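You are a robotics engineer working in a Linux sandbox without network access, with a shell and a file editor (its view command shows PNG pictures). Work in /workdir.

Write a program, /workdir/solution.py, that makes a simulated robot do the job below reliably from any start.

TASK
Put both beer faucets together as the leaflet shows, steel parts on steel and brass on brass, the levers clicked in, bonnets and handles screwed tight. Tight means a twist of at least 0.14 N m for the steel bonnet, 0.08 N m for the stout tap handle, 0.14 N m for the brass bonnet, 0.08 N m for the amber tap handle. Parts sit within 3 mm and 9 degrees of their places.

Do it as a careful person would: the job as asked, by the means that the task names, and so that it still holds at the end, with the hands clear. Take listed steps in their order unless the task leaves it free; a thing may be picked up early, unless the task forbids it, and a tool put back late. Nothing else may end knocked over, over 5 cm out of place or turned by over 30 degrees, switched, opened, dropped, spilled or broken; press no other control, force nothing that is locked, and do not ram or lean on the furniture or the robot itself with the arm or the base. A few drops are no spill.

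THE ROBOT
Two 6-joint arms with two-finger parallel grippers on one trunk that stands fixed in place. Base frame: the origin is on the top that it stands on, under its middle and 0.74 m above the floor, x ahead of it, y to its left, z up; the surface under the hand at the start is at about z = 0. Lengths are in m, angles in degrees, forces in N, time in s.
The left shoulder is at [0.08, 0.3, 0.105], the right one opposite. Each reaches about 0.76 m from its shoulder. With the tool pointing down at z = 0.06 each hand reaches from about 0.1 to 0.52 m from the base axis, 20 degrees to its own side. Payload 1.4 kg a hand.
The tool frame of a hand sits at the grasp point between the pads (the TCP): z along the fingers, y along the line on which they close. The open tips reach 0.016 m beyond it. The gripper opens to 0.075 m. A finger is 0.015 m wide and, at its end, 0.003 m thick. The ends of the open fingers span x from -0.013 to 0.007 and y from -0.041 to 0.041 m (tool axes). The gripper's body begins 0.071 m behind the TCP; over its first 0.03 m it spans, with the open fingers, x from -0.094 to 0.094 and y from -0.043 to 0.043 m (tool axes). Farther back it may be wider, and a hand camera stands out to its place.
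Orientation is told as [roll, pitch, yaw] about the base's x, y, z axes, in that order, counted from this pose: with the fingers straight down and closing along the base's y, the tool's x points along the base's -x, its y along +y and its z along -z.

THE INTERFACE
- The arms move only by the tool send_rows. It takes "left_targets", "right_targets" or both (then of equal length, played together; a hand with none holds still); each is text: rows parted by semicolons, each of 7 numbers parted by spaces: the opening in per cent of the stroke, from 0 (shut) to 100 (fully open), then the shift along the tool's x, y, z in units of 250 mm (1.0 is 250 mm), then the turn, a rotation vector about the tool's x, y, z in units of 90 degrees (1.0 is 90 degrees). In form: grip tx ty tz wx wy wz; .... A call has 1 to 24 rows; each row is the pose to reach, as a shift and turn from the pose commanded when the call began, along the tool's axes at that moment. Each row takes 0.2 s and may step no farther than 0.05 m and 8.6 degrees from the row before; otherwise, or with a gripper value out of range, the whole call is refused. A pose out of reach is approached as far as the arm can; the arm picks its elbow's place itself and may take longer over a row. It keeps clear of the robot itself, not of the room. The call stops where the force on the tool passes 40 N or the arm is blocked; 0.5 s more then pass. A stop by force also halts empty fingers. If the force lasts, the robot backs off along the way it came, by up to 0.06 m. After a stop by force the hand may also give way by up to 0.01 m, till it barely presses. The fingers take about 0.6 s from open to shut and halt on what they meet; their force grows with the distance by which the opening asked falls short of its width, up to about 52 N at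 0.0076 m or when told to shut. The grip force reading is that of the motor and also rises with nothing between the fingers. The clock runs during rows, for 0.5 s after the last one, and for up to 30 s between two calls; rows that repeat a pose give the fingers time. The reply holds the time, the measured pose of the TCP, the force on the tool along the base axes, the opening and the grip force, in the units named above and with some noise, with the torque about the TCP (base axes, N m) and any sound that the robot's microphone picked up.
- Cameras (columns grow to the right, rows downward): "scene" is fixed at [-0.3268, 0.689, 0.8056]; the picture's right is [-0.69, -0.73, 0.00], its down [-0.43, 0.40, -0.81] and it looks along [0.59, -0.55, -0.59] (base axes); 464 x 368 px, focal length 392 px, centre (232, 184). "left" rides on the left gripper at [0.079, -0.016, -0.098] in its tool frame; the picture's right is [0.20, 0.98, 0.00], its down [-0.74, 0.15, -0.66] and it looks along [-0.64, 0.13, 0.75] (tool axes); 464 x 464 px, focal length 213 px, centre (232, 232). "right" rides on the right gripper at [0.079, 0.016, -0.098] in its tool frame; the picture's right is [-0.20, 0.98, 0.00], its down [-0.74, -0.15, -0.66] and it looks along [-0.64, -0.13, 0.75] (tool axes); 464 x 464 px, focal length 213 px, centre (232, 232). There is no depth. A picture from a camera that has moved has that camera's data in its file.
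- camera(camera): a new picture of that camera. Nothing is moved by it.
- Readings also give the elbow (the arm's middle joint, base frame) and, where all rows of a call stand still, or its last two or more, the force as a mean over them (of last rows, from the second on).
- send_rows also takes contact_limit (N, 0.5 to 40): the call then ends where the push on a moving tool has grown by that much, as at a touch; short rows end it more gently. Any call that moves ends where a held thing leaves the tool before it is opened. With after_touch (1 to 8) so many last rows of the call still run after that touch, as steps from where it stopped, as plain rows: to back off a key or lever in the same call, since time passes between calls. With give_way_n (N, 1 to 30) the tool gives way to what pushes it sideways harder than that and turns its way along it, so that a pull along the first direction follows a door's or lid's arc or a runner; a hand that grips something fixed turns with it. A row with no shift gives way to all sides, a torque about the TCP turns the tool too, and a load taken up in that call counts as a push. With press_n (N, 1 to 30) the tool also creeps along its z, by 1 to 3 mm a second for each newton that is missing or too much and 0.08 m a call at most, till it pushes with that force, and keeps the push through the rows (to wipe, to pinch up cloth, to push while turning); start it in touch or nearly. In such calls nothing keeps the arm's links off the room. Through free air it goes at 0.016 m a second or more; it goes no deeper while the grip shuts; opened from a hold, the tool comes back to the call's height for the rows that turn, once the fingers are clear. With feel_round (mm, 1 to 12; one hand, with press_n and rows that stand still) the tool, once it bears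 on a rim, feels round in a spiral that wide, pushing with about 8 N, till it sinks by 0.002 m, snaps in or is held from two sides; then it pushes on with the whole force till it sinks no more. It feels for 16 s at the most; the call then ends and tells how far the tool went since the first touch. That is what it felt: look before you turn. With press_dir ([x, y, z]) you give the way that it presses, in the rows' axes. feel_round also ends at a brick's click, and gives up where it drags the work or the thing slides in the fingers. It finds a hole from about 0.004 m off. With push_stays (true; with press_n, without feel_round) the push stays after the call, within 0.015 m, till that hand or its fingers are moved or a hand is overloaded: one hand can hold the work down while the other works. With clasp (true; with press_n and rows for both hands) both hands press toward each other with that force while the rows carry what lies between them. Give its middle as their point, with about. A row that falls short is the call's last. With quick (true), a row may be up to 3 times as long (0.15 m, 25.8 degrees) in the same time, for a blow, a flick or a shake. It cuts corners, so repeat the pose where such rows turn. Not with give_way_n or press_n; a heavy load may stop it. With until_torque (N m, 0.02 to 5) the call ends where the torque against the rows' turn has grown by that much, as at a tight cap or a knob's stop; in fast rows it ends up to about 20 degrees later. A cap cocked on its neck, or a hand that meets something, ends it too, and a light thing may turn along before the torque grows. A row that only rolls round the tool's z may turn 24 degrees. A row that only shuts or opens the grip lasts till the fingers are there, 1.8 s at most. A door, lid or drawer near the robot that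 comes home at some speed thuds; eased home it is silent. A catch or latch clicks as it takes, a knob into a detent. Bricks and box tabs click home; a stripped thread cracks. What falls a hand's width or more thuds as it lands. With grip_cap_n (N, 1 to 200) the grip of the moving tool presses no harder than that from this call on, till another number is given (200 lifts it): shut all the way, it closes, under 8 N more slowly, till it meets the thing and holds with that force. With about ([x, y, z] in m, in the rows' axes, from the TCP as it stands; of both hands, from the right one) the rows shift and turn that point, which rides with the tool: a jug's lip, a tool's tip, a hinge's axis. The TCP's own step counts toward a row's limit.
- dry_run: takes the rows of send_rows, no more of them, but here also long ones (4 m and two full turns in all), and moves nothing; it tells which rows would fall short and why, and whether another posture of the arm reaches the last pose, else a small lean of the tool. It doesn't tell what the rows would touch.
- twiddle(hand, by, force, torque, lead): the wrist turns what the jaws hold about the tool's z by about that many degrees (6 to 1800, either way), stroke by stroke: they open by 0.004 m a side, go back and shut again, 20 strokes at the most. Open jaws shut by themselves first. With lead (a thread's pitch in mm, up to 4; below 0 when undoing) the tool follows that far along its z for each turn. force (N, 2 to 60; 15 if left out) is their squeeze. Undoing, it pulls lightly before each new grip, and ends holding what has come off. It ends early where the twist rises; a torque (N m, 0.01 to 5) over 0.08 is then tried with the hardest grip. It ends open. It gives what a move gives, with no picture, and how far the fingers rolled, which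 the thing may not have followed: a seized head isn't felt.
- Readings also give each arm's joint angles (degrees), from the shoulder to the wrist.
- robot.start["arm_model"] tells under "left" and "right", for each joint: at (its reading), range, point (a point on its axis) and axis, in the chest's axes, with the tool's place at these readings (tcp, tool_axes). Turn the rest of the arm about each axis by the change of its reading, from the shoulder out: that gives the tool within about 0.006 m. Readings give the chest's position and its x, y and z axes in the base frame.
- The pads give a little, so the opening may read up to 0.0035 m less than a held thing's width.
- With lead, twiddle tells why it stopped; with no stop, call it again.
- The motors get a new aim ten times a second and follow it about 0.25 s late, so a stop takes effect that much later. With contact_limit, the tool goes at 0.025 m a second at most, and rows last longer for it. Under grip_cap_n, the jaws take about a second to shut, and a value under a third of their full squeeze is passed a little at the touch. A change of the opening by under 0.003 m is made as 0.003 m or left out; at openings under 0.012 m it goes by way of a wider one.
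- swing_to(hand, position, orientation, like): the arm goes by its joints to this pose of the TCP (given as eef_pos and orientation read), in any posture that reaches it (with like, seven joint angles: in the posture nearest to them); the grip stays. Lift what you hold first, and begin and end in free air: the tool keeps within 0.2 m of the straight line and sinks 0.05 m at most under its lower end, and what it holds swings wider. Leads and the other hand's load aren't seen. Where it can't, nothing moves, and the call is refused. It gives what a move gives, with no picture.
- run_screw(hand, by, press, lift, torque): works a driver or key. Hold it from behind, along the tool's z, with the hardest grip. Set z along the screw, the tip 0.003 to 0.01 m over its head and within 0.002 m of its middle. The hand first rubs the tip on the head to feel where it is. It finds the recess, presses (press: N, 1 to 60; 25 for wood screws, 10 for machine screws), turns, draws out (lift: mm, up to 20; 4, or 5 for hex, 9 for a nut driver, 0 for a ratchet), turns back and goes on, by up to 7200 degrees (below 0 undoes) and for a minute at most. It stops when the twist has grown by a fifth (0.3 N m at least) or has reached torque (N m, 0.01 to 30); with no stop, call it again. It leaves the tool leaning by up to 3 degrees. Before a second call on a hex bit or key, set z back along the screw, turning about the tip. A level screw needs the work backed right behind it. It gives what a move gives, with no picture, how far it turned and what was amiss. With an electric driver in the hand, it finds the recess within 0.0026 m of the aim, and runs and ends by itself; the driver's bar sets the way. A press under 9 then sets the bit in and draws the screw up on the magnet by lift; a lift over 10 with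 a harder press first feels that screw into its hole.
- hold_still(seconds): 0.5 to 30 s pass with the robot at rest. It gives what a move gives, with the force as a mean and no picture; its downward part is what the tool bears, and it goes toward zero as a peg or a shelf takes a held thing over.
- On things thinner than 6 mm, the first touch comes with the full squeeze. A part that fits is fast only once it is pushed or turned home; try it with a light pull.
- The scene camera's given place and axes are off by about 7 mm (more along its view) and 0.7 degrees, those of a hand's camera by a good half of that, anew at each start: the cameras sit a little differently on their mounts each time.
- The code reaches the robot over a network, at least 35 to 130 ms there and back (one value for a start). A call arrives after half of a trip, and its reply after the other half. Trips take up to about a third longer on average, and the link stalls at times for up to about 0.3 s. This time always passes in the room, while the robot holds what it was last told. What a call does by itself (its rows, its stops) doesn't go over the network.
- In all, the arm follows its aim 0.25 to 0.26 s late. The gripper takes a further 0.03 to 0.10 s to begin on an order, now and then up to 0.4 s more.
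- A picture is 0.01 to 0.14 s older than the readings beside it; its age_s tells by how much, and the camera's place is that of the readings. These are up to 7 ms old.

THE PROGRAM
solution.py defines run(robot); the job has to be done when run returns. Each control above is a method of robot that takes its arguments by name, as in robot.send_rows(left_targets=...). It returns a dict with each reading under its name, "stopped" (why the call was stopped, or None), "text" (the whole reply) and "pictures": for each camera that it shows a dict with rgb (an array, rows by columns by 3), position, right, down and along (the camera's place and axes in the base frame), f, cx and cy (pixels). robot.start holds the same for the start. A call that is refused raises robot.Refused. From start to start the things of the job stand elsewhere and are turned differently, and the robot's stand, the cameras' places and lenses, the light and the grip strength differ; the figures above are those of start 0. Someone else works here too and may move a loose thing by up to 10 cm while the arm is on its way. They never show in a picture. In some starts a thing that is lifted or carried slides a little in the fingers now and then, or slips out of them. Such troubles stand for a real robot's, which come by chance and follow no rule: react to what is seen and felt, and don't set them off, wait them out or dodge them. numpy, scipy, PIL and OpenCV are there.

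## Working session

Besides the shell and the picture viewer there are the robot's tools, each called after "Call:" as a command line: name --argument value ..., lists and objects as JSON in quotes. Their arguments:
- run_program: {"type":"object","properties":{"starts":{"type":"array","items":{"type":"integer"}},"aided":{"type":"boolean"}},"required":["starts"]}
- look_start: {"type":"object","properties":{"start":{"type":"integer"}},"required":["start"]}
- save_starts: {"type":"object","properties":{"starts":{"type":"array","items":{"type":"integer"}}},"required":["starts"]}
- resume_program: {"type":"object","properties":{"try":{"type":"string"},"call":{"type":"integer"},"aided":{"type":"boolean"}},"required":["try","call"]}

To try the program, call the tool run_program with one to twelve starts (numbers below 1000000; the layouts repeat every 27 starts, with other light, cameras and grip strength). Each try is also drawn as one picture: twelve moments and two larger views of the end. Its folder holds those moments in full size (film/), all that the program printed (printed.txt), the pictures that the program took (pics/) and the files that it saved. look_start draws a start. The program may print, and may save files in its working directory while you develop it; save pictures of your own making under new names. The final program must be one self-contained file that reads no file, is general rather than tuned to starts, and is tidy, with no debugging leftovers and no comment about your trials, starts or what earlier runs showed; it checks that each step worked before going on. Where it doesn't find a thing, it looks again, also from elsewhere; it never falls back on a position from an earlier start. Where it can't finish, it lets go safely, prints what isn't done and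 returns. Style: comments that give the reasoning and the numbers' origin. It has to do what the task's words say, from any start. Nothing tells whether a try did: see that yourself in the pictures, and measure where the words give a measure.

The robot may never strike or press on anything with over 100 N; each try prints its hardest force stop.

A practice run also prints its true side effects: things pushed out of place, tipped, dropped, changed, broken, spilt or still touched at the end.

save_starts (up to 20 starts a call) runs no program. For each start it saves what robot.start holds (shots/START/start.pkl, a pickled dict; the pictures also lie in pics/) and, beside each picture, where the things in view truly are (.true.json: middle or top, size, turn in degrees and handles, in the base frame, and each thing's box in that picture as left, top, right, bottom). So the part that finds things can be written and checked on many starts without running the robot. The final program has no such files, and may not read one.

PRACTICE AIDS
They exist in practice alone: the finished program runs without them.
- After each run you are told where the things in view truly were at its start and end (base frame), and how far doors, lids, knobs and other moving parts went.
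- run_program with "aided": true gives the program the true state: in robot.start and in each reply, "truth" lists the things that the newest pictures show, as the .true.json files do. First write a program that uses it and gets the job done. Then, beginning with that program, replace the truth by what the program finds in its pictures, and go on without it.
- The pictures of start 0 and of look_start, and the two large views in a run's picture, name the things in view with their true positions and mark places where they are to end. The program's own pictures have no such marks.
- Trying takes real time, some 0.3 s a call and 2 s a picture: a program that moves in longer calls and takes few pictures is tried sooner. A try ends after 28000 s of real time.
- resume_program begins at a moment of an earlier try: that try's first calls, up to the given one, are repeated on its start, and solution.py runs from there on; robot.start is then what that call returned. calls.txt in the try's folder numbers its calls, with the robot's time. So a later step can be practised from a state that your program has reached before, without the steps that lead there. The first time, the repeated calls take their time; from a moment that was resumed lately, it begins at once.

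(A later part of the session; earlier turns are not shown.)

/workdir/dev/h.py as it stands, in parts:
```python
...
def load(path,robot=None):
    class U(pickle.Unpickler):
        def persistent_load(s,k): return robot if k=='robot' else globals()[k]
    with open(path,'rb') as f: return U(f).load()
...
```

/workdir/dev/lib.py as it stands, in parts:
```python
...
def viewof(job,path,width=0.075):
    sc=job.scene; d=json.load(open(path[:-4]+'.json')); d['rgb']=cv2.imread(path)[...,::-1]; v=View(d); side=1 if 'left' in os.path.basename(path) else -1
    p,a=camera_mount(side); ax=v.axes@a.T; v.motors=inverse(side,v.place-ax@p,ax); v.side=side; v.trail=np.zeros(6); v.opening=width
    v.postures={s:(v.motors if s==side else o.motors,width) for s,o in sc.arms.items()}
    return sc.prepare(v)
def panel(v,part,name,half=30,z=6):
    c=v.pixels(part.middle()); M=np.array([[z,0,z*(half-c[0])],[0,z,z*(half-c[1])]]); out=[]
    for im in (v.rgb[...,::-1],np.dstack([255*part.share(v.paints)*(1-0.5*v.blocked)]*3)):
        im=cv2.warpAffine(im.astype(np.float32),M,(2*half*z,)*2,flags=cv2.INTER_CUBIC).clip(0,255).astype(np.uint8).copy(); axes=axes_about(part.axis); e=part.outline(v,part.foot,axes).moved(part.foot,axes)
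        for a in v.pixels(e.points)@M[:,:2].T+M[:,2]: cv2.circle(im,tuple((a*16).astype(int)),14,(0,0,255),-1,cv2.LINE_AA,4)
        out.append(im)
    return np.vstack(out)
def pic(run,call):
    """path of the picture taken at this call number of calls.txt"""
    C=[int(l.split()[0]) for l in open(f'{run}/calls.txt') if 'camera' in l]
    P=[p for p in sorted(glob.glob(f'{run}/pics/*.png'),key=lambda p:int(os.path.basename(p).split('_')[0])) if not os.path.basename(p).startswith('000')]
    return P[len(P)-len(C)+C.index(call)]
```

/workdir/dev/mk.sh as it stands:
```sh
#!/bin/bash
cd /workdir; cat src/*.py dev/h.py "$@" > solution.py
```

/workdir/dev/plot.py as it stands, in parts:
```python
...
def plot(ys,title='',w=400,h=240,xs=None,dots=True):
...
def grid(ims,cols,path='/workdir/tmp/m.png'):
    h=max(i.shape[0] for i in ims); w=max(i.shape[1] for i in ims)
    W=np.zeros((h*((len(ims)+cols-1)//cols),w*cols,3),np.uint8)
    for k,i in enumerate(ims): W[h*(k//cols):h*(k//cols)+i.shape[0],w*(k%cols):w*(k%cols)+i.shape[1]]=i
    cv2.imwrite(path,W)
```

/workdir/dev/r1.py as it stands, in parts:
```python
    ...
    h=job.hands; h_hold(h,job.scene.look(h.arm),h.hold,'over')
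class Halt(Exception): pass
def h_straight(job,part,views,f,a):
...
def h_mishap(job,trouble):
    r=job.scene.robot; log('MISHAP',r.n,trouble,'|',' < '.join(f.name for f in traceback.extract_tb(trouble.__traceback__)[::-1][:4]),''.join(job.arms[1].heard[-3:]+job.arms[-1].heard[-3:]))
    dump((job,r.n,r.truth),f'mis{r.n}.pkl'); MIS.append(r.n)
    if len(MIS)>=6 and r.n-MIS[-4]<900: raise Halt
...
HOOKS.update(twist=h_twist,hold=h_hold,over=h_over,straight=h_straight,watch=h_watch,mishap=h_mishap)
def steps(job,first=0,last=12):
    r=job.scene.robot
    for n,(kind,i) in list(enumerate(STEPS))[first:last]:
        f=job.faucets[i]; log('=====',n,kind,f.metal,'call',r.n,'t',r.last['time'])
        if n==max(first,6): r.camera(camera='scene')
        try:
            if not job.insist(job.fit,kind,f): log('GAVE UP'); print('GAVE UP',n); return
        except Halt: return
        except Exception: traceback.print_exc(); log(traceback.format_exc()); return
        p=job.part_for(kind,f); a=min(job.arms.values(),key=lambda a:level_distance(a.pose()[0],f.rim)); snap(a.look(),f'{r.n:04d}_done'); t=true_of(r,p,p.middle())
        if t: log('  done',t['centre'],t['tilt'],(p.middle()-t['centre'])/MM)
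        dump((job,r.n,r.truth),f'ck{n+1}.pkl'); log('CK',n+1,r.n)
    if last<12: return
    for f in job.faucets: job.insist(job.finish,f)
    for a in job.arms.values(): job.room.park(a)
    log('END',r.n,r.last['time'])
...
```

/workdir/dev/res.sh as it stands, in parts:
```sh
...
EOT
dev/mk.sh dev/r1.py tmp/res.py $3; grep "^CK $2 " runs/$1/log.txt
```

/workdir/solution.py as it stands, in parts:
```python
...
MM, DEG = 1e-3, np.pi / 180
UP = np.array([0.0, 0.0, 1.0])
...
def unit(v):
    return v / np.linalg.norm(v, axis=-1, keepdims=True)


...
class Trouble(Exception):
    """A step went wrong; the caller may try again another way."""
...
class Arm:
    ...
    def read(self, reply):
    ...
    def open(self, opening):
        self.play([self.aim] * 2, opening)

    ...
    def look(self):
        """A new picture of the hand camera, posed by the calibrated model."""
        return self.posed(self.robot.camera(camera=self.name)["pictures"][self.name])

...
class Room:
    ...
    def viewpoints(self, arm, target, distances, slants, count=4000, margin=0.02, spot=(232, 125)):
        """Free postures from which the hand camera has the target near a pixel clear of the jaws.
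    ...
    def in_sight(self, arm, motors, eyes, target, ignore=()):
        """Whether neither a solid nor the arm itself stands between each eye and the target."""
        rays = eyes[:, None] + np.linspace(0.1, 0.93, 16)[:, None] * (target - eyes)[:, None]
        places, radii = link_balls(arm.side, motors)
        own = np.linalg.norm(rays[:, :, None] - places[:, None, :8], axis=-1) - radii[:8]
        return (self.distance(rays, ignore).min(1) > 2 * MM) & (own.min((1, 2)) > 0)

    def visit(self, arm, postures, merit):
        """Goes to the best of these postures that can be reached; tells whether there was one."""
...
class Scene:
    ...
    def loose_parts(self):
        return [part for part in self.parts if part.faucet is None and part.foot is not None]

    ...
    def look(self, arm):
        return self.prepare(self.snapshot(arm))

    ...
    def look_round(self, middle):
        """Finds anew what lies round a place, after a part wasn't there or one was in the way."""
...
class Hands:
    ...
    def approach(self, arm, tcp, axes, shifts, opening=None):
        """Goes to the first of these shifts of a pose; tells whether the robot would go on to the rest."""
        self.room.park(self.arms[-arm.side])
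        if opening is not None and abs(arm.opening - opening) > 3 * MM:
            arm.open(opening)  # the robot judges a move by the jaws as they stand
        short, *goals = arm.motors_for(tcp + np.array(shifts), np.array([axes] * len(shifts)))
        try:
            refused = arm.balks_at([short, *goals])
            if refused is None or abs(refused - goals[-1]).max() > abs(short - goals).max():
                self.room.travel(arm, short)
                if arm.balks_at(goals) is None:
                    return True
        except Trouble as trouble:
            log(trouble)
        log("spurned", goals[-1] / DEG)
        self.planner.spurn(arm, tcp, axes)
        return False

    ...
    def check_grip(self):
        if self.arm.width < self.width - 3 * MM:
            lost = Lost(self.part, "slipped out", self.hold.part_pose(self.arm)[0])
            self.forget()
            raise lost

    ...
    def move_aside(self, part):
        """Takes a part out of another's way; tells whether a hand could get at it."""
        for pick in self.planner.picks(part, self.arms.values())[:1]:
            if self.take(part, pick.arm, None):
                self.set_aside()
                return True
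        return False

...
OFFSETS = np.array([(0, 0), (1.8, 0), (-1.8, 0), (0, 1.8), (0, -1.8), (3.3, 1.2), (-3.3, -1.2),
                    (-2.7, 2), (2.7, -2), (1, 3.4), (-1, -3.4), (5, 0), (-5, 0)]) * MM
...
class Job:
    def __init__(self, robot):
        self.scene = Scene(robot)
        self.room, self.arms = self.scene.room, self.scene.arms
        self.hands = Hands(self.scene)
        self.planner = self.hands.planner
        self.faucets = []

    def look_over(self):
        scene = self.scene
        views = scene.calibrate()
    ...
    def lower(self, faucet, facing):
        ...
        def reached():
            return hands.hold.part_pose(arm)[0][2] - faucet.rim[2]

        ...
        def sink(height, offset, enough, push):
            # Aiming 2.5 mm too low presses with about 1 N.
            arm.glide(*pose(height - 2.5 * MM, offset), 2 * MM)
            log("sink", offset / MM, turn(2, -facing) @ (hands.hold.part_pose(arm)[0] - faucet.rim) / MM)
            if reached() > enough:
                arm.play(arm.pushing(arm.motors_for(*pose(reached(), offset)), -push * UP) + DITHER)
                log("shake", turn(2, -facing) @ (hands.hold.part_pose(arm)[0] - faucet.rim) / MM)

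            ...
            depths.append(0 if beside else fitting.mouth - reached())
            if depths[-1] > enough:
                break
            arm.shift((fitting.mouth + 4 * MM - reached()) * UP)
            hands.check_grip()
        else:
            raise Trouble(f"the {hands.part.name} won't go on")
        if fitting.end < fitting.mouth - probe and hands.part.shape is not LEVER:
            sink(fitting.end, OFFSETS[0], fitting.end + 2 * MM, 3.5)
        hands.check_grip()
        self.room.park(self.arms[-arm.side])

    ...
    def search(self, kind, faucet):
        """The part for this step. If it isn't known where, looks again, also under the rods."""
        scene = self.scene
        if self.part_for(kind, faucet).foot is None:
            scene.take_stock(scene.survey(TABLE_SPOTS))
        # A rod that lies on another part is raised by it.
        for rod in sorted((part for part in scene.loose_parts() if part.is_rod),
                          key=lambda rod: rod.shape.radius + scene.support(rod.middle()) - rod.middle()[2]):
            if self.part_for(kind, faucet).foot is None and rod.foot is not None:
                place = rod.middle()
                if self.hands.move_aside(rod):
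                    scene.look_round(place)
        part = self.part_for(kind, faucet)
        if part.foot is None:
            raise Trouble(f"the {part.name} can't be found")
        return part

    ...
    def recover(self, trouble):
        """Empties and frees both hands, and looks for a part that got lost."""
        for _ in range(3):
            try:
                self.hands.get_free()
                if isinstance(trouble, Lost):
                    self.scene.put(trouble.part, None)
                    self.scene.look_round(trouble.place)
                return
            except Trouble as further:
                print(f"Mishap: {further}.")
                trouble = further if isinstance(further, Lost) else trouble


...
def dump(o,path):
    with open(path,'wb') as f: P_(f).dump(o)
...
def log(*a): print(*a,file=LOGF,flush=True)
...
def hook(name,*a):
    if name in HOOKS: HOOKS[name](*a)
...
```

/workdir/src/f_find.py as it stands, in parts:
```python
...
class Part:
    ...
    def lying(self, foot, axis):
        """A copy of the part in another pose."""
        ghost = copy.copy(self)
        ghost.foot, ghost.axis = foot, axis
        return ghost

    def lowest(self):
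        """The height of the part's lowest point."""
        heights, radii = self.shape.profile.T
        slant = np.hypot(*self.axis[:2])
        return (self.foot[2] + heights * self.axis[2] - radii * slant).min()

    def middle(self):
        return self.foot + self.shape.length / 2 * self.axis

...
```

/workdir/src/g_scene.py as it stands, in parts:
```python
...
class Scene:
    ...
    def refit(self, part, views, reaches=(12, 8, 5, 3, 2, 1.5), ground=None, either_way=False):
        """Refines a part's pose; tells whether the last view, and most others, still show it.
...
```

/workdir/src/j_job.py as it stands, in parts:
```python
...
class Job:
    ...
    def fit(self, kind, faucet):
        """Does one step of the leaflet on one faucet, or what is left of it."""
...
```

View /workdir/start0/pics/000_scene.png

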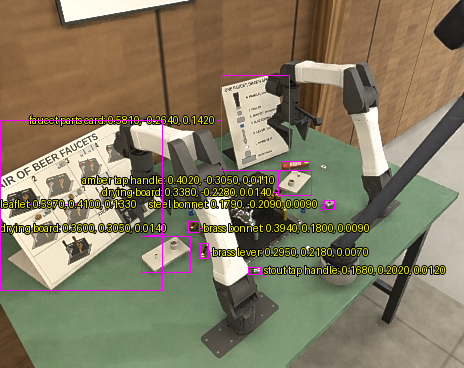

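```bash
cd /workdir; grep -n -B12 -A22 "^MISHAP 483" runs/058_start4/log.txt | cut -c1-200; echo ------; grep -n -B4 -A10 "^MISHAP 198" runs/064_start5/log.txt | cut -c1-200;  grep -n "find second seat\|find first seat" runs/064_start5/log.txt | cut -c1-200; grep -H "slipped\|left the tool" runs/*/log.txt | cut -c1-150
```

```text
42-find stout handle 0.58 [341.92 435.57   7.41] [-0.44 -0.88  0.18]
43-find brass bonnet 0.47 [366.64 154.66   1.4 ] [ 0. -0.  1.]
44-find brass lever 0.62 [298.03 285.13  16.43] [-0.95 -0.24 -0.19]
45-find brass collar 0.50 [ 114.12 -177.38    2.27] [-0.  0.  1.]
46-find first cup 0.54 [112.52 132.93   2.42] [-0.  0.  1.]
47-find second cup 0.48 [ 196.4  -231.08    2.21] [0. 0. 1.]
48-find steel bonnet 0.78 [ 256.33 -305.55    0.55] [-0. -0.  1.]
49-find steel lever 0.73 [187.26 -35.19   9.56] [-0.92 -0.38 -0.08]
50-find second seat 0.25 [188.73 195.73   2.6 ] [0. 0. 1.]
51-find steel collar 0.76 [189.21 195.95  -2.41] [0. 0. 1.]
52-refit stout handle [ 1.73 -0.22  3.3 ] [0.47 0.38]
53-refit stout handle [-0.64 -0.42  0.59] [0.44 0.35 0.47]
54:MISHAP 483 the left hand was stopped: stopped in row 4 (left hand): the held thing left the tool; the commanded pose is now the measured one | trace < glide < shift < take 
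55-find stout handle 0.52 [343.45 431.02   9.71] [-0.49 -0.86  0.15]
56-find second seat 0.18 [295.26 367.9    0.04] [ 0. -0.  1.]
57-robot [4.61 0.28 0.  ] -2.608199886188492
58-find amber handle 0.78 [ 481.95 -243.48    9.76] [-0.81  0.59  0.05]
59-find stout handle 0.47 [343.98 432.01  12.82] [-0.48 -0.87  0.14]
60-find brass bonnet 0.47 [367.09 155.01   2.4 ] [-0.  0.  1.]
61-find brass lever 0.60 [297.31 284.97  15.41] [-0.95 -0.24 -0.18]
62-find brass collar 0.49 [ 113.28 -178.66    1.9 ] [-0.  0.  1.]
63-find first cup 0.61 [ 194.28 -231.64    2.49] [0. 0. 1.]
64-find second cup 0.51 [113.48 134.36   1.62] [-0. -0.  1.]
65-find steel bonnet 0.77 [ 256.42 -305.83    0.11] [ 0. -0.  1.]
66-find steel lever 0.59 [185.53 -36.38  10.52] [-0.92 -0.38 -0.08]
67-find second seat 0.25 [189.38 195.78   3.39] [-0.  0.  1.]
68-find steel collar 0.84 [65.41 44.06  0.48] [0. 0. 1.]
69-refit stout handle [-1.91 -2.11 -2.72] [0.39 0.46]
70-refit stout handle [ 0.19  0.33 -0.06] [0.4  0.45 0.46]
71-felt 1.0 seen 2.3
72-hold [-3.05  0.    0.84] [0.47]
73-  true hold [ 21.26 -11.46  -0.95] tilt 81/81
74-find second seat 0.27 [186.94 195.24   1.65] [ 0. -0.  1.]
75-second seat left lean 22 merit 0.93 
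76-refit second seat [1.91 1.13 0.55] [0.57 0.31]
------
14-CK 0 190 []
15-===== 0 seat steel call 190 t 286.6
16-second seat left lean 22 merit 0.93 
17-refit second seat [ 0.    0.   -1.77] [ 0. -0.]
18:MISHAP 198 the second seat isn't where it was seen | inspect < take < fetch < place 
19-refit steel collar [-0.27 -0.21  0.26] [0.93 0.9  0.79 0.91]
20-find second seat 0.57 [137.95 172.03   1.38] [-0. -0.  1.]
21-second seat left lean 22 merit 0.85 
22-refit second seat [ 0.63  0.09 -0.37] [0.62 0.57]
23-refit second seat [-0.5   0.16  0.38] [0.61 0.57 0.7 ]
24-felt -0.3 seen 1.4
25-refit second seat [ 1.01 -0.28  0.04] [0.62 0.56 0.7 ]
26-hold [-0.31  0.   -0.39] [0.44]
27-  true hold [ 4.82 -1.35  0.31] tilt 0/0
28-  true over [ 4.97 -1.13  0.23] tilt 1/1
11:find first seat 0.57 [  48.71 -143.93    1.61] [0. 0. 1.]
12:find second seat 0.49 [85.05 98.22  1.77] [-0.  0.  1.]
20:find second seat 0.57 [137.95 172.03   1.38] [-0. -0.  1.]
runs/058_start4/log.txt:MISHAP 483 the left hand was stopped: stopped in row 4 (left hand): the held thing left the tool; the commanded pose is now th
runs/064_start3/log.txt:the right arm was stopped on its way: stopped in row 5 (right hand): the held thing left the tool; the commanded pose is now t
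runs/064_start3/log.txt:MISHAP 1005 the amber handle slipped out | check_grip < set_aside < move_aside < search 
runs/064_start5/log.txt:the right arm was stopped on its way: stopped in row 6 (right hand): the held thing left the tool; the commanded pose is now t
runs/064_start5/log.txt:MISHAP 1113 the amber handle slipped out | check_grip < bring_over < place < fit 
runs/066_start3/log.txt:the right arm was stopped on its way: stopped in row 6 (right hand): the held thing left the tool; the commanded pose is now t
runs/066_start3/log.txt:MISHAP 1011 the amber handle slipped out | check_grip < set_aside < move_aside < search 
```

```bash
cd /workdir; cat > tmp/e.py <<'EOF'
import sys; sys.path.insert(0,'dev'); from sub import *
sub('j_job','''        for rod in sorted((part for part in scene.loose_parts() if part.is_rod),
''','''        for rod in sorted((part for part in scene.loose_parts() if part.is_rod and part not in self.lifted),
''')
sub('j_job','''                if self.hands.move_aside(rod):
                    scene.look_round(place)
''','''                if self.hands.move_aside(rod):
                    self.lifted.append(rod)
                    scene.look_round(place)
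''')
sub('j_job','''        self.faucets = []

''','''        self.faucets = []
        self.lifted = []  # rods that are known to hide nothing

''')
sub('j_job','''            except Trouble as trouble:
                print(f"Mishap: {trouble}.")
''','''            except Exception as trouble:  # a fit or a plan that breaks down is a mishap too
                print(f"Mishap: {trouble}.")
''')
sub('j_job','''            except Trouble as further:
                print(f"Mishap: {further}.")
''','''            except Exception as further:
                print(f"Mishap: {further}.")
                hook("mishap", self, further)
''')
sub('j_job','''            sink(fitting.end, OFFSETS[0], fitting.end + 2 * MM, 3.5)
        hands.check_grip()
''','''            for offset in OFFSETS[:5]:
                sink(fitting.end, offset, fitting.end + 2 * MM, 3.5)
                if reached() < fitting.end + 4 * MM:
                    break
            else:
                raise Trouble(f"the {hands.part.name} sticks on the lever")
        hands.check_grip()
''')
sub('dev/r1.py','class Halt(Exception)','class Halt(BaseException)')
sub('dev/r1.py','''    dump((job,r.n,r.truth),f'mis{r.n}.pkl')''','''    if not isinstance(trouble,Trouble): log(traceback.format_exc()); print('EXC',repr(trouble))
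    dump((job,r.n,r.truth),f'mis{r.n}.pkl')''')
sub('dev/r1.py','''        dump((job,r.n,r.truth),f'ck{n+1}.pkl')''','''        if n<2: peek(job,a,n)
        dump((job,r.n,r.truth),f'ck{n+1}.pkl')''')
sub('dev/r1.py','def steps(job,','''def peek(job,arm,n):
    room=job.room; r=job.scene.robot
    for i,f in enumerate(job.faucets):
        P,E=room.viewpoints(arm,f.rim,(0.08,0.14),(0,25*DEG),20000); ok=room.in_sight(arm,P,E,f.rim+5*MM*UP); P,E=P[ok],E[ok]
        if room.visit(arm,P,unit(E-f.rim)[:,2]-np.linalg.norm(E-f.rim,axis=1)):
            v=job.scene.look(arm); v.rgb=v.rgb.astype(np.uint8); dump((v,f.rim,i<=n,job.scene.mats[arm.side]),f'peek{n}{i}.pkl')
def steps(job,''')
EOF
python3 tmp/e.py; grep -h -A3 "^sink" runs/06[145]*/log.txt | grep -B1 "  done\|^left " | grep "^sink\|^shake" | awk '{print $NF}' | tr -d ']' | sort -n | tr '\n' ' '; dev/mk.sh dev/r1.py; python3 -c "import ast;ast.parse(open('solution.py').read())"
```

```text
-4.92 -3.71 -3.52 -3.51 -3.43 -3.31 -3.29 -3.22 -3.14 -2.99 -2.98 -2.86 -2.86 -2.78 -2.75 -2.71 -2.67 -2.65 -2.62 -2.57 -2.55 -2.53 -2.44 -2.38 -2.29 -2.27 -2.23 -2.23 -2.18 -2.12 -2.11 -2.05 -1.86 -1.77 -1.76 -1.51 -1.38 -1.26 -0.11      8.03 8.24 8.43 8.76 8.84 9.19 9.26 9.46 9.54 9.57 9.71 10.18 25.99 26.36 27.04 27.25 27.59 27.84 27.93 27.99 28.06 28.25 28.42 
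```

```bash
cd /workdir; sed -i 's/if reached() < fitting.end + 4 \* MM:/if reached() < fitting.end + 5 * MM:/' src/j_job.py; dev/mk.sh dev/r1.py
```

```text
(no output)
```

Call:
run_program --starts '[30,38,29,31]' --aided true

```text
start 30: the program ran to its end; ended at 2937 s after 1674 calls; force stops 0; side effects: none; picture: runs/069_start30/film.png
truly, at the start (base frame, m): steel collar middle [0.288, 0.227, 0.007], turned 121.0 degrees; lever seat middle [0.409, -0.131, 0.005], turned -28.0 degrees; brass collar middle [0.185, -0.217, 0.007], turned 27.0 degrees; steel bonnet middle [0.487, -0.116, 0.009], turned 22.0 degrees; stout tap handle middle [0.333, 0.133, 0.012], turned -100.0 degrees; brass lever middle [0.189, 0.128, 0.007], turned 130.0 degrees; brass bonnet middle [0.243, 0.307, 0.009], turned -167.0 degrees; amber tap handle middle [0.243, -0.387, 0.011], turned 114.0 degrees; drying board middle [0.329, -0.348, 0.014], turned -87.0 degrees; drying board middle [0.36, 0.205, 0.014], turned -90.0 degrees; faucet parts card middle [0.573, -0.321, 0.142], turned -110.0 degrees; leaflet middle [0.575, 0.303, 0.133], turned -85.0 degrees
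truly, at the end (base frame, m): steel collar middle [0.235, 0.01, 0.147], turned -31.0 degrees; brass collar middle [0.235, -0.11, 0.147], turned -17.0 degrees; steel bonnet middle [0.235, 0.01, 0.132], turned 37.0 degrees; stout tap handle middle [0.236, 0.011, 0.207], turned 116.0 degrees; brass bonnet middle [0.235, -0.11, 0.132], turned 103.0 degrees; amber tap handle middle [0.235, -0.111, 0.206], turned 88.0 degrees; drying board middle [0.329, -0.348, 0.014], turned -87.0 degrees; drying board middle [0.361, 0.207, 0.014], turned -91.0 degrees; faucet parts card middle [0.573, -0.321, 0.142], turned -110.0 degrees; leaflet middle [0.575, 0.303, 0.133], turned -85.0 degrees
Mishap: the right hand was stopped: stopped in row 20 (right hand): the held thing left the tool; the commanded pose is now the measured one.
Mishap: the right hand was stopped: stopped in row 15 (right hand): the held thing left the tool; the commanded pose is now the measured one.
Mishap: the right hand was stopped: stopped in row 2 (right hand): the held thing left the tool; the commanded pose is now the measured one.

start 38: the program ran to its end; ended at 2270 s after 1349 calls; force stops 0; side effects: none; picture: runs/069_start38/film.png
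truly, at the start (base frame, m): steel collar middle [0.195, 0.229, 0.007], turned 122.0 degrees; bearing cup middle [0.466, -0.154, 0.006], turned 61.0 degrees; steel lever middle [0.435, -0.138, 0.007], turned -87.0 degrees; steel bonnet middle [0.089, -0.121, 0.009], turned -92.0 degrees; stout tap handle middle [0.391, 0.25, 0.011], turned -1.0 degrees; brass lever middle [0.214, 0.121, 0.007], turned -14.0 degrees; brass bonnet middle [0.411, 0.064, 0.009], turned -131.0 degrees; drying board middle [0.36, -0.305, 0.014], turned -90.0 degrees; drying board middle [0.338, 0.207, 0.014], turned -83.0 degrees; leaflet middle [0.598, 0.325, 0.133], turned -76.0 degrees; faucet parts card middle [0.61, -0.347, 0.142], turned -106.0 degrees
truly, at the end (base frame, m): steel collar middle [0.235, 0.01, 0.147], turned 17.0 degrees; brass collar middle [0.235, -0.11, 0.147], turned -158.0 degrees; steel bonnet middle [0.235, 0.01, 0.132], turned -92.0 degrees; stout tap handle middle [0.235, 0.011, 0.207], turned -59.0 degrees; brass bonnet middle [0.235, -0.11, 0.132], turned -156.0 degrees; amber tap handle middle [0.234, -0.11, 0.207], turned -54.0 degrees; drying board middle [0.36, -0.305, 0.014], turned -90.0 degrees; drying board middle [0.338, 0.207, 0.014], turned -83.0 degrees; faucet parts card middle [0.61, -0.347, 0.142], turned -106.0 degrees; leaflet middle [0.598, 0.325, 0.133], turned -76.0 degrees
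Mishap: the second seat was moved.

start 29: the program ran to its end; ended at 2095 s after 1267 calls; force stops 0; side effects: none; picture: runs/069_start29/film.png
truly, at the start (base frame, m): bearing cup middle [0.423, 0.172, 0.006], turned 57.0 degrees; steel collar middle [0.123, 0.107, 0.007], turned 14.0 degrees; lever seat middle [0.218, -0.209, 0.005], turned -129.0 degrees; bearing cup middle [0.084, -0.04, 0.006], turned 99.0 degrees; steel lever middle [0.235, -0.092, 0.008], turned -119.0 degrees; steel bonnet middle [0.469, -0.34, 0.009], turned 119.0 degrees; stout tap handle middle [0.199, 0.406, 0.011], turned 114.0 degrees; brass bonnet middle [0.299, 0.401, 0.009], turned -169.0 degrees; amber tap handle middle [0.279, -0.257, 0.011], turned -28.0 degrees; drying board middle [0.36, 0.305, 0.014], turned -90.0 degrees; drying board middle [0.36, -0.205, 0.014], turned -90.0 degrees; faucet parts card middle [0.603, -0.26, 0.142], turned -82.0 degrees; leaflet middle [0.595, 0.436, 0.133], turned -78.0 degrees
truly, at the end (base frame, m): steel collar middle [0.235, 0.11, 0.147], turned -46.0 degrees; brass collar middle [0.235, -0.01, 0.147], turned 107.0 degrees; steel bonnet middle [0.235, 0.11, 0.132], turned -173.0 degrees; stout tap handle middle [0.234, 0.11, 0.207], turned -159.0 degrees; brass bonnet middle [0.235, -0.01, 0.132], turned 108.0 degrees; amber tap handle middle [0.234, -0.01, 0.207], turned -31.0 degrees; drying board middle [0.36, 0.305, 0.014], turned -90.0 degrees; drying board middle [0.36, -0.205, 0.014], turned -90.0 degrees; leaflet middle [0.595, 0.436, 0.133], turned -78.0 degrees; faucet parts card middle [0.603, -0.26, 0.142], turned -82.0 degrees

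start 31: the program ran to its end; ended at 1038 s after 752 calls; force stops 0; side effects: none; picture: runs/069_start31/film.png
truly, at the start (base frame, m): bearing cup middle [0.102, 0.139, 0.006], turned -9.0 degrees; brass collar middle [0.117, -0.173, 0.007], turned 15.0 degrees; steel lever middle [0.156, -0.041, 0.007], turned 130.0 degrees; steel bonnet middle [0.266, -0.294, 0.009], turned 162.0 degrees; stout tap handle middle [0.298, 0.403, 0.016], turned 149.0 degrees; brass lever middle [0.253, 0.289, 0.009], turned 139.0 degrees; brass bonnet middle [0.356, 0.17, 0.009], turned -87.0 degrees; amber tap handle middle [0.444, -0.195, 0.011], turned 55.0 degrees; drying board middle [0.355, -0.247, 0.014], turned -100.0 degrees; drying board middle [0.31, 0.313, 0.014], turned -85.0 degrees; leaflet middle [0.545, 0.351, 0.133], turned -86.0 degrees; faucet parts card middle [0.592, -0.352, 0.142], turned -93.0 degrees
truly, at the end (base frame, m): bearing cup middle [0.102, 0.139, 0.006], turned -9.0 degrees; steel bonnet middle [0.266, -0.294, 0.009], turned 162.0 degrees; stout tap handle middle [0.298, 0.403, 0.016], turned 149.0 degrees; brass lever middle [0.253, 0.289, 0.009], turned 139.0 degrees; brass bonnet middle [0.356, 0.17, 0.009], turned -87.0 degrees; amber tap handle middle [0.301, -0.387, 0.011], turned -173.0 degrees; drying board middle [0.31, 0.313, 0.014], turned -85.0 degrees; leaflet middle [0.545, 0.351, 0.133], turned -86.0 degrees; drying board middle [0.355, -0.247, 0.014], turned -100.0 degrees
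Mishap: the second seat isn't where it was seen.
Mishap: a move was refused (row 1 steps farther than a row can; nothing moved).
Mishap: the steel lever slipped out.
Mishap: the steel lever isn't where it was seen.
Mishap: the steel lever isn't where it was seen.
Mishap: the steel lever isn't where it was seen.
```

```bash
cd /workdir; cut -c1-190 runs/069_start31/log.txt | tail -n +14 | head -120
```

```text
CK 0 196 ['stout handle', 'brass bonnet', 'second cup']
===== 0 seat steel call 196 t 289.6
first seat right lean 22 merit 0.94 
refit first seat [-0.05 -0.37 -0.73] [0.6  0.54]
refit first seat [0.06 0.4  0.45] [0.6  0.54 0.63]
felt 0.1 seen 1.0
refit first seat [ 0.52 -0.04  0.02] [0.6  0.54 0.62]
reached [-0.03 -0.11 -0.76] False False
hold [ 2.04 -0.    0.87] [0.18]
  true hold [ -7.39 -11.6   -1.11] tilt 0/0
  true over [  9.5  -10.49  -1.33] tilt 1/2
sink [0. 6.] [-0.18  5.89 -0.83]
sink [0. 0.] [ 0.55 -0.22 -1.85]
  done [0.176, 0.203, 0.005] 0 [  68.42 -153.22  105.  ]
CK 1 245
===== 1 seat brass call 245 t 389.2
second seat left lean 22 merit 0.94 
refit second seat [5.02 1.63 2.33] [0.25 0.22]
MISHAP 253 the second seat isn't where it was seen | inspect < take < fetch < place 
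refit steel collar [ 3.29  2.33 -2.36] [0.34 0.36 0.13 0.27]
find stout handle 0.24 [350.53 431.73  16.73] [-0.49 -0.87 -0.03]
find brass bonnet 0.62 [369.49 154.2   -1.27] [-0.  0.  1.]
find second cup 0.13 [122.39 142.24   0.01] [-0.  0.  1.]
find second seat 0.39 [188.52 192.48   0.72] [ 0. -0.  1.]
second seat left lean 22 merit 0.93 
refit second seat [3.67 0.77 1.9 ] [0.57 0.6 ]
refit second seat [ 0.97 -2.04 -0.39] [0.57 0.6  0.61]
felt 3.5 seen 2.2
refit second seat [ 0.25  0.35 -0.01] [0.57 0.18 0.62]
reached [ 0.3  -0.03  0.44] False False
hold [-1.    0.   -0.35] [0.11]
  true hold [ 17.34 -10.89   4.69] tilt 0/0
  true over [  1.11 -11.6   -0.96] tilt 1/0
sink [0. 6.] [ 1.16  5.36 -1.08]
sink [0. 0.] [0.58 0.17 0.18]
shake [0.15 0.17 0.02]
sink [1.8 0. ] [1.89 0.3  0.16]
shake [ 1.54  0.41 -0.04]
sink [-1.8  0. ] [-0.81 -0.06  0.32]
shake [-1.36  0.21 -0.11]
sink [0.  1.8] [0.64 1.72 0.18]
shake [ 0.36  2.13 -0.04]
sink [ 0.  -1.8] [ 0.97 -2.48 -2.24]
CK 2 374
===== 2 lever steel call 374 t 566.3
steel lever left lean 81 merit 0.74 
refit steel lever [-3.16 -7.72  5.78] [0.48 0.69]
refit steel lever [-1.84 -0.39  0.36] [0.51 0.7  0.66]
reached [0.07 0.22 0.17] False False
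hold [-0.79  0.   -1.83] [0.21]
  true hold [ -0.94 -15.58   8.92] tilt 96/95
  true over [ 6.58 -8.61  4.06] tilt 1/5
sink [0. 0.] [ 1.8  -0.59 -7.24]
lodge 4 [ -5.46  -0.43 -30.39]
MISHAP 409 a move was refused (row 1 steps farther than a row can; nothing moved) | play < lodge < place < fit 
MISHAP 409 the steel lever slipped out | check_grip < get_free < recover 
find stout handle 0.33 [344.63 412.07  24.63] [-0.51 -0.86 -0.03]
find second cup 0.37 [115.68 131.88  -0.1 ] [-0.  0.  1.]
find steel lever 0.10 [ 48.41 260.79   4.73] [-0.07 -1.   -0.05]
robot [5.26 2.74 0.  ] -2.473442008698088
find amber handle 0.72 [ 481.95 -245.35   10.02] [-0.81  0.59  0.04]
find stout handle 0.28 [345.57 431.42   3.61] [-0.53 -0.85  0.08]
find brass bonnet 0.08 [ 116.74 -177.77   -0.59] [-0.  0.  1.]
find brass lever 0.31 [300.35 285.08  10.36] [-0.95 -0.23 -0.2 ]
find brass collar 0.52 [ 114.14 -177.37    1.44] [0. 0. 1.]
find first cup 0.65 [ 195.88 -231.52    1.4 ] [0. 0. 1.]
find second cup 0.56 [115.6  132.73   1.12] [-0.  0.  1.]
find steel bonnet 0.82 [ 256.98 -306.25    0.1 ] [-0. -0.  1.]
find steel lever 0.09 [353.04 167.56   5.58] [ 0.92 -0.39  0.08]
find steel collar 0.78 [65.02 41.35  0.64] [-0.  0.  1.]
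refit amber handle [-1.84 -0.85  2.34] [0.75 0.71]
refit amber handle [ 0.46 -0.07 -0.01] [0.75 0.72 0.69]
felt -0.1 seen 1.6
reached [ 0.1   0.77 -0.6 ] False False
hold [-0.14  0.   -0.64] [0.68]
  true hold [ -4.63 -19.21   2.72] tilt 87/87
find brass bonnet 0.23 [382.84 151.97  -0.12] [-0.  0.  1.]
find steel lever 0.77 [113.44  31.08  17.67] [ 0.33  0.94 -0.06]
steel lever right lean 90 merit 0.69 
refit steel lever [0. 0. 0.] [0. 0.]
MISHAP 667 the steel lever isn't where it was seen | inspect < take < fetch < place 
refit second cup [-0.81 -0.01 -0.02] [0.57 0.58 0.66 0.5 ]
refit steel collar [ 1.87 -2.3   1.94] [0.77 0.8  0.93 0.76]
find brass bonnet 0.49 [367.99 152.05   0.45] [ 0. -0.  1.]
find steel lever 0.68 [ 429.4  -225.52    7.81] [-0.65 -0.76  0.  ]
steel lever right lean -77 merit 0.78 aside
refit steel lever [-43.1  -47.52   0.09] [ 0.02 -0.  ]
MISHAP 698 the steel lever isn't where it was seen | inspect < take < fetch < place 
find steel lever 0.33 [387.72 166.43   7.69] [-0.98  0.18  0.03]
steel lever right lean 64 merit 0.32 
refit steel lever [-59.45  14.6    1.97] [0.01 0.01]
MISHAP 752 the steel lever isn't where it was seen | inspect < take < fetch < place 
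```

```bash
cd /workdir; grep -n -B7 -A3 "^MISHAP" runs/069_start30/log.txt | cut -c1-330
```

```text
166-left 970 width 30.1 
167-left 820 width 30.1 
168-left 670 width 30.4 
169-left 520 width 30.1 
170-left 370 width 30.1 
171-left 220 width 30.1 
172-left 70 width 30.1 
173:MISHAP 956 the right hand was stopped: stopped in row 20 (right hand): the held thing left the tool; the commanded pose is now the measured one | trace < stroke < run_down < screw 
174-left 970 width 30.4 
175-left 820 width 30.4 
176-left 670 width 30.4 
177-left 520 width 30.4 
178:MISHAP 995 the right hand was stopped: stopped in row 15 (right hand): the held thing left the tool; the commanded pose is now the measured one | trace < stroke < run_down < screw 
179-left 970 width 29.1 
180-left 820 width 30.4 
181-left 670 width 21.4 
182-left 520 width 28.5 
183-left 370 width 30.4 
184-left 220 width 30.4 
185-left 70 width 28.8 
186-left -80 width 30.4 
187-   rel (285, 103.0, 0, [0.235, -0.11, 0.132])
188:MISHAP 1084 the right hand was stopped: stopped in row 2 (right hand): the held thing left the tool; the commanded pose is now the measured one | trace < stroke < felt_stroke < tighten 
189-left 970 width 30.1 
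190-left 820 width 30.4 
191-left 670 width 30.4 
```

```bash
cd /workdir; ls runs/069_start31 | tr '\n' ' '; sed -n '395,412p' runs/069_start31/calls.txt | cut -c1-260; cat dev/mont.py | head -20; cat dev/crop.py
```

```text
0217_hold.pkl 0217_hold.png 0222_over.pkl 0222_over.png 0238_done.png 0312_hold.pkl 0312_hold.png 0317_over.pkl 0317_over.png 0367_done.png 0394_hold.pkl 0394_hold.png 0399_over.pkl 0399_over.png 0612_hold.pkl 0612_hold.png calls.txt ck0.pkl ck1.pkl ck2.pkl film film.png log.txt mis253.pkl mis409.pkl mis667.pkl mis698.pkl mis752.pkl peek00.pkl peek01.pkl peek10.pkl peek11.pkl pics printed.txt solution.py 395 596.5 s dry_run
396 596.6 s dry_run
397 601.4 s send_rows
398 601.5 s dry_run
399 601.6 s camera
400 603.0 s send_rows
401 605.2 s send_rows
402 607.4 s send_rows
403 609.5 s send_rows
404 611.7 s send_rows
405 613.9 s send_rows
406 616.1 s send_rows
407 617.9 s send_rows
408 618.8 s send_rows
409 619.8 s send_rows
410 621.0 s send_rows
411 623.0 s send_rows
412 623.1 s dry_run
#!/usr/bin/env python3
# usage: mont.py out cols scale [r] files...
import sys,cv2,numpy as np,os
out,cols,sc=sys.argv[1],int(sys.argv[2]),float(sys.argv[3]); fs=sys.argv[4:]
rot=False;crop=None
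while not fs[0].endswith('.png'):
    if fs[0]=='r': rot=True
    else: crop=[int(v) for v in fs[0].split(',')]
    fs=fs[1:]
ims=[]
for f in fs:
    im=cv2.imread(f)
    if crop: im=im[crop[1]:crop[3],crop[0]:crop[2]]
    if rot: im=im[::-1,::-1]
    im=cv2.resize(im,None,fx=sc,fy=sc,interpolation=cv2.INTER_CUBIC if sc>=1 else cv2.INTER_AREA)
    cv2.putText(im,os.path.basename(f)[:-4],(3,14),0,0.5,(0,255,255),1)
    ims.append(im)
h=max(i.shape[0] for i in ims); w=max(i.shape[1] for i in ims)
W=np.zeros((h*((len(ims)+cols-1)//cols),w*cols,3),np.uint8)
for k,i in enumerate(ims): W[h*(k//cols):h*(k//cols)+i.shape[0],w*(k%cols):w*(k%cols)+i.shape[1]]=i
# crop.py rundir x y z [n] [from to]: nearest views of a point (by told camera poses)
import sys,glob,json,cv2,numpy as np
d=sys.argv[1]; P=np.array(sys.argv[2:5],float)/1e3; n=int(sys.argv[5]) if len(sys.argv)>5 else 6; lo,hi=map(int,sys.argv[6:8]) if len(sys.argv)>7 else (0,9999); L=[]
for f in glob.glob(d+'/pics/*t.json'):
    if not lo<=int(f.split('/')[-1].split('_')[0])<=hi: continue
    j=json.load(open(f)); j=j.get('camera',j) if isinstance(j.get('camera'),dict) else j
    v=P-j['position']; z=v@j['along']; u=232+213*np.array([v@j['right'],v@j['down']])/z
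    if z>0 and (u>25).all() and u[0]<440 and u[1]<300: L.append((np.linalg.norm(v),f,u,z))
ims=[]
for _,f,u,z in sorted(L,key=lambda a:a[0])[:n]:
    s=320/(213*0.13/z); im=cv2.warpAffine(cv2.imread(f[:-4]+'png'),np.array([[s,0,160-s*u[0]],[0,s,160-s*u[1]]]),(320,320),flags=cv2.INTER_CUBIC); cv2.putText(im,f.split('/')[-1][:-5],(3,12),0,0.45,(255,255,0)); ims.append(im)
ims+=[0*ims[0]]*(-len(ims)%4)
cv2.imwrite('/workdir/tmp/m.png',np.vstack([np.hstack(ims[k:k+4]) for k in range(0,len(ims),4)]))
```

```bash
cd /workdir; cat > tmp/a.py <<'EOF'
import sys; exec(open('/workdir/dev/lib.py').read())
R='runs/069_start31'; C=[int(l.split()[0]) for l in open(R+'/calls.txt') if 'camera' in l]; print([c for c in C if 370<c<430])
job,n,truth=load(R+'/ck2.pkl'); p=next(p for p in job.scene.parts if p.name=='steel lever'); print(p.foot/MM,p.axis, truth['steel lever'])
job,n,truth=load(R+'/mis409.pkl'); print(truth['steel lever']); print({k:v for k,v in job.arms[1].reply.items() if k in('text',)},job.arms[1].heard[-8:])
ims=[cv2.imread(pic(R,c)) for c in C if 374<c<400]+[cv2.imread(R+'/0394_hold.png'),cv2.imread(R+'/0399_over.png')]
plot.grid([cv2.resize(i,(464,464)) for i in ims],4)
EOF
python3 tmp/a.py
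```

```text
[371, 374, 377, 381, 387, 394, 399, 414, 417, 420, 423, 426, 429]
[189.16 -37.75   9.65] [-0.93 -0.35 -0.07] [{'name': 'steel lever', 'centre': [0.156, -0.041, 0.007], 'size': [0.016, 0.016, 0.061], 'yaw': 130.0, 'tilt': 94, 'foot_top_z': [-0.005, 0.018]}]
[{'name': 'steel lever', 'centre': [0.236, 0.058, 0.146], 'size': [0.016, 0.016, 0.061], 'yaw': 147.0, 'tilt': 4, 'foot_top_z': [0.115, 0.177]}]
{'text': "time: 618.8\nleft_eef_pos: [0.2394, 0.0841, 0.1196]\nleft_orientation: [-12.5, -74.1, -43.5]\nleft_wrist_force: [-0.5, -2.1, 1.4]\nleft_torque: [-0.02, -0.08, 0.01]\nleft_grip_width: 0.0\nleft_grip_force: 2.3\nleft_joint angles: [42.2, -50.8, 0.0, 164.9, -8.1, 76.3, -0.4]\nleft_elbow: [-0.0769, 0.424, 0.272]\nright_eef_pos: [0.2946, -0.3465, 0.2061]\nright_orientation: [4.8, -31.1, -16.1]\nright_wrist_force: [-0.3, -0.1, 0.3]\nright_torque: [0.03, -0.03, -0.01]\nright_grip_width: 0.0254\nright_grip_force: 0.1\nright_joint angles: [-14.2, -23.3, 0.0, 107.0, 65.1, 86.2, 1.7]\nright_elbow: [-0.0221, -0.2789, 0.3472]\nleft joints allow a turn about the tool's z of: [90.0, -100.0]\nchest position: [0.0001, 0.0002, 0.1051]\nchest axes: [[1.0, 0.0, 0.0], [0.0, 1.0, 0.0], [0.0, 0.0, 1.0]]\nstopped in row 3 (left hand): the held thing left the tool; the commanded pose is now the measured one"} ['', '', '', '', '', '', '', '']
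```

View /workdir/tmp/m.png

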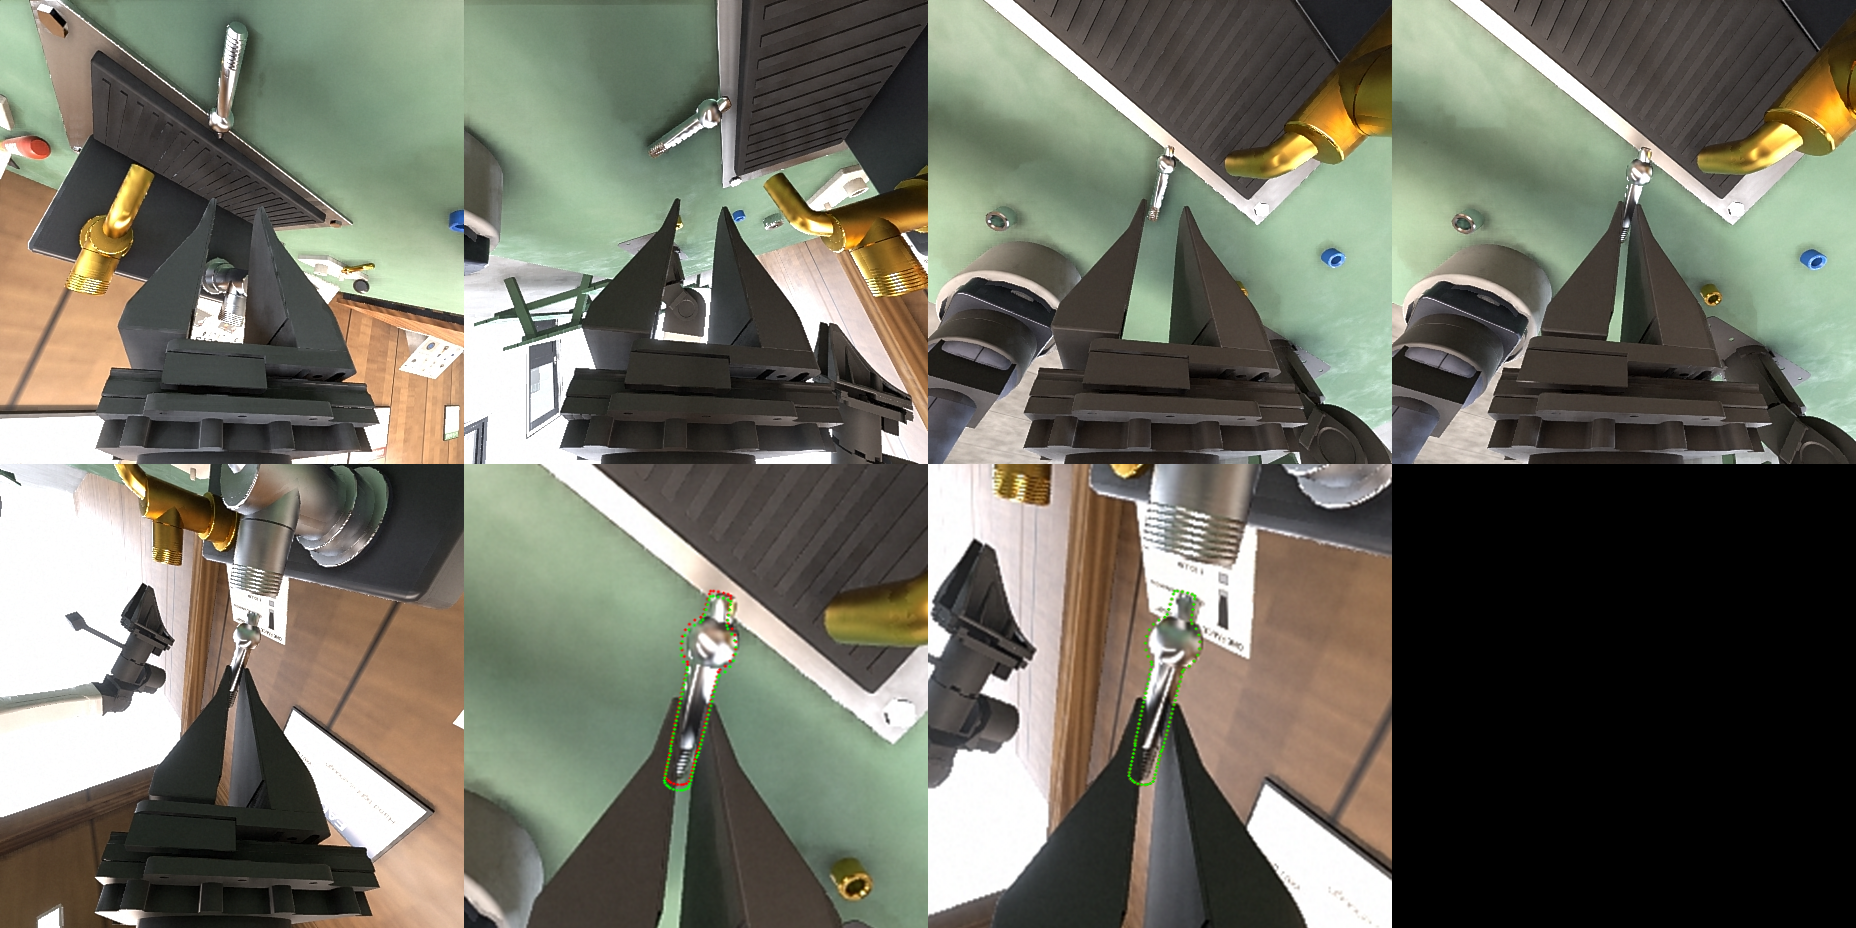

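```bash
cd /workdir; cat > tmp/a.py <<'EOF'
import sys; exec(open('/workdir/dev/lib.py').read())
R='runs/069_start31'
job,n,truth=load(R+'/ck2.pkl'); sc=job.scene; p=next(p for p in sc.parts if p.name=='steel lever')
V=[viewof(job,pic(R,c),w) for c,w in((377,.026),(381,.026),(387,.0222))]
f0,a0=p.foot.copy(),p.axis.copy(); print('lowest',p.lowest()/MM)
row0=[panel(v,p,'',70,3) for v in V]
sc.refit(p,V[:2],either_way=True); sc.refit(p,V); print(p.foot/MM,p.axis,p.lowest()/MM,p.middle()/MM)
row1=[panel(v,p,'',70,3) for v in V]
for s in (1,0.3):
  for z in (6,9,12):
    f,a,c=p.fit(V,f0*[1,1,0]+z*MM*UP,a0,[5*MM,5*MM,s*MM],[1*DEG,1*DEG,5*DEG],(12,8,5,3,2,1.5),slack=np.r_[1,1,.4]*MM); print(s,z,f/MM,a,c,p.lying(f,a).lowest()/MM)
plot.grid([row0[0],row0[1]]+row1,5)
EOF
python3 tmp/a.py
```

```text
lowest 0.9881003692744621
refit steel lever [-2.58 -7.35  5.48] [0.48 0.68]
refit steel lever [-2.59 -0.75  0.42] [0.53 0.71 0.67]
[183.99 -45.85  15.56] [-0.92 -0.37 -0.11] 4.832597365796725 [155.88 -56.96  12.33]
1 6 [188.84 -45.08  10.22] [-0.93 -0.36 -0.09] [0.53 0.59 0.57] 0.22120055183154613
1 9 [189.5  -44.51  12.28] [-0.93 -0.36 -0.1 ] [0.5  0.58 0.58] 2.115567405286374
1 12 [186.18 -45.1   14.61] [-0.93 -0.36 -0.1 ] [0.5  0.68 0.64] 4.471884679722308
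0.3 6 [189.46 -45.61   7.02] [-0.93 -0.36 -0.09] [0.57 0.55 0.58] -2.5520451771027743
0.3 9 [189.6  -44.99  10.12] [-0.93 -0.36 -0.09] [0.51 0.56 0.58] 0.17487371473349622
0.3 12 [186.11 -45.44  13.18] [-0.93 -0.36 -0.1 ] [0.52 0.7  0.65] 2.957333712948481
```

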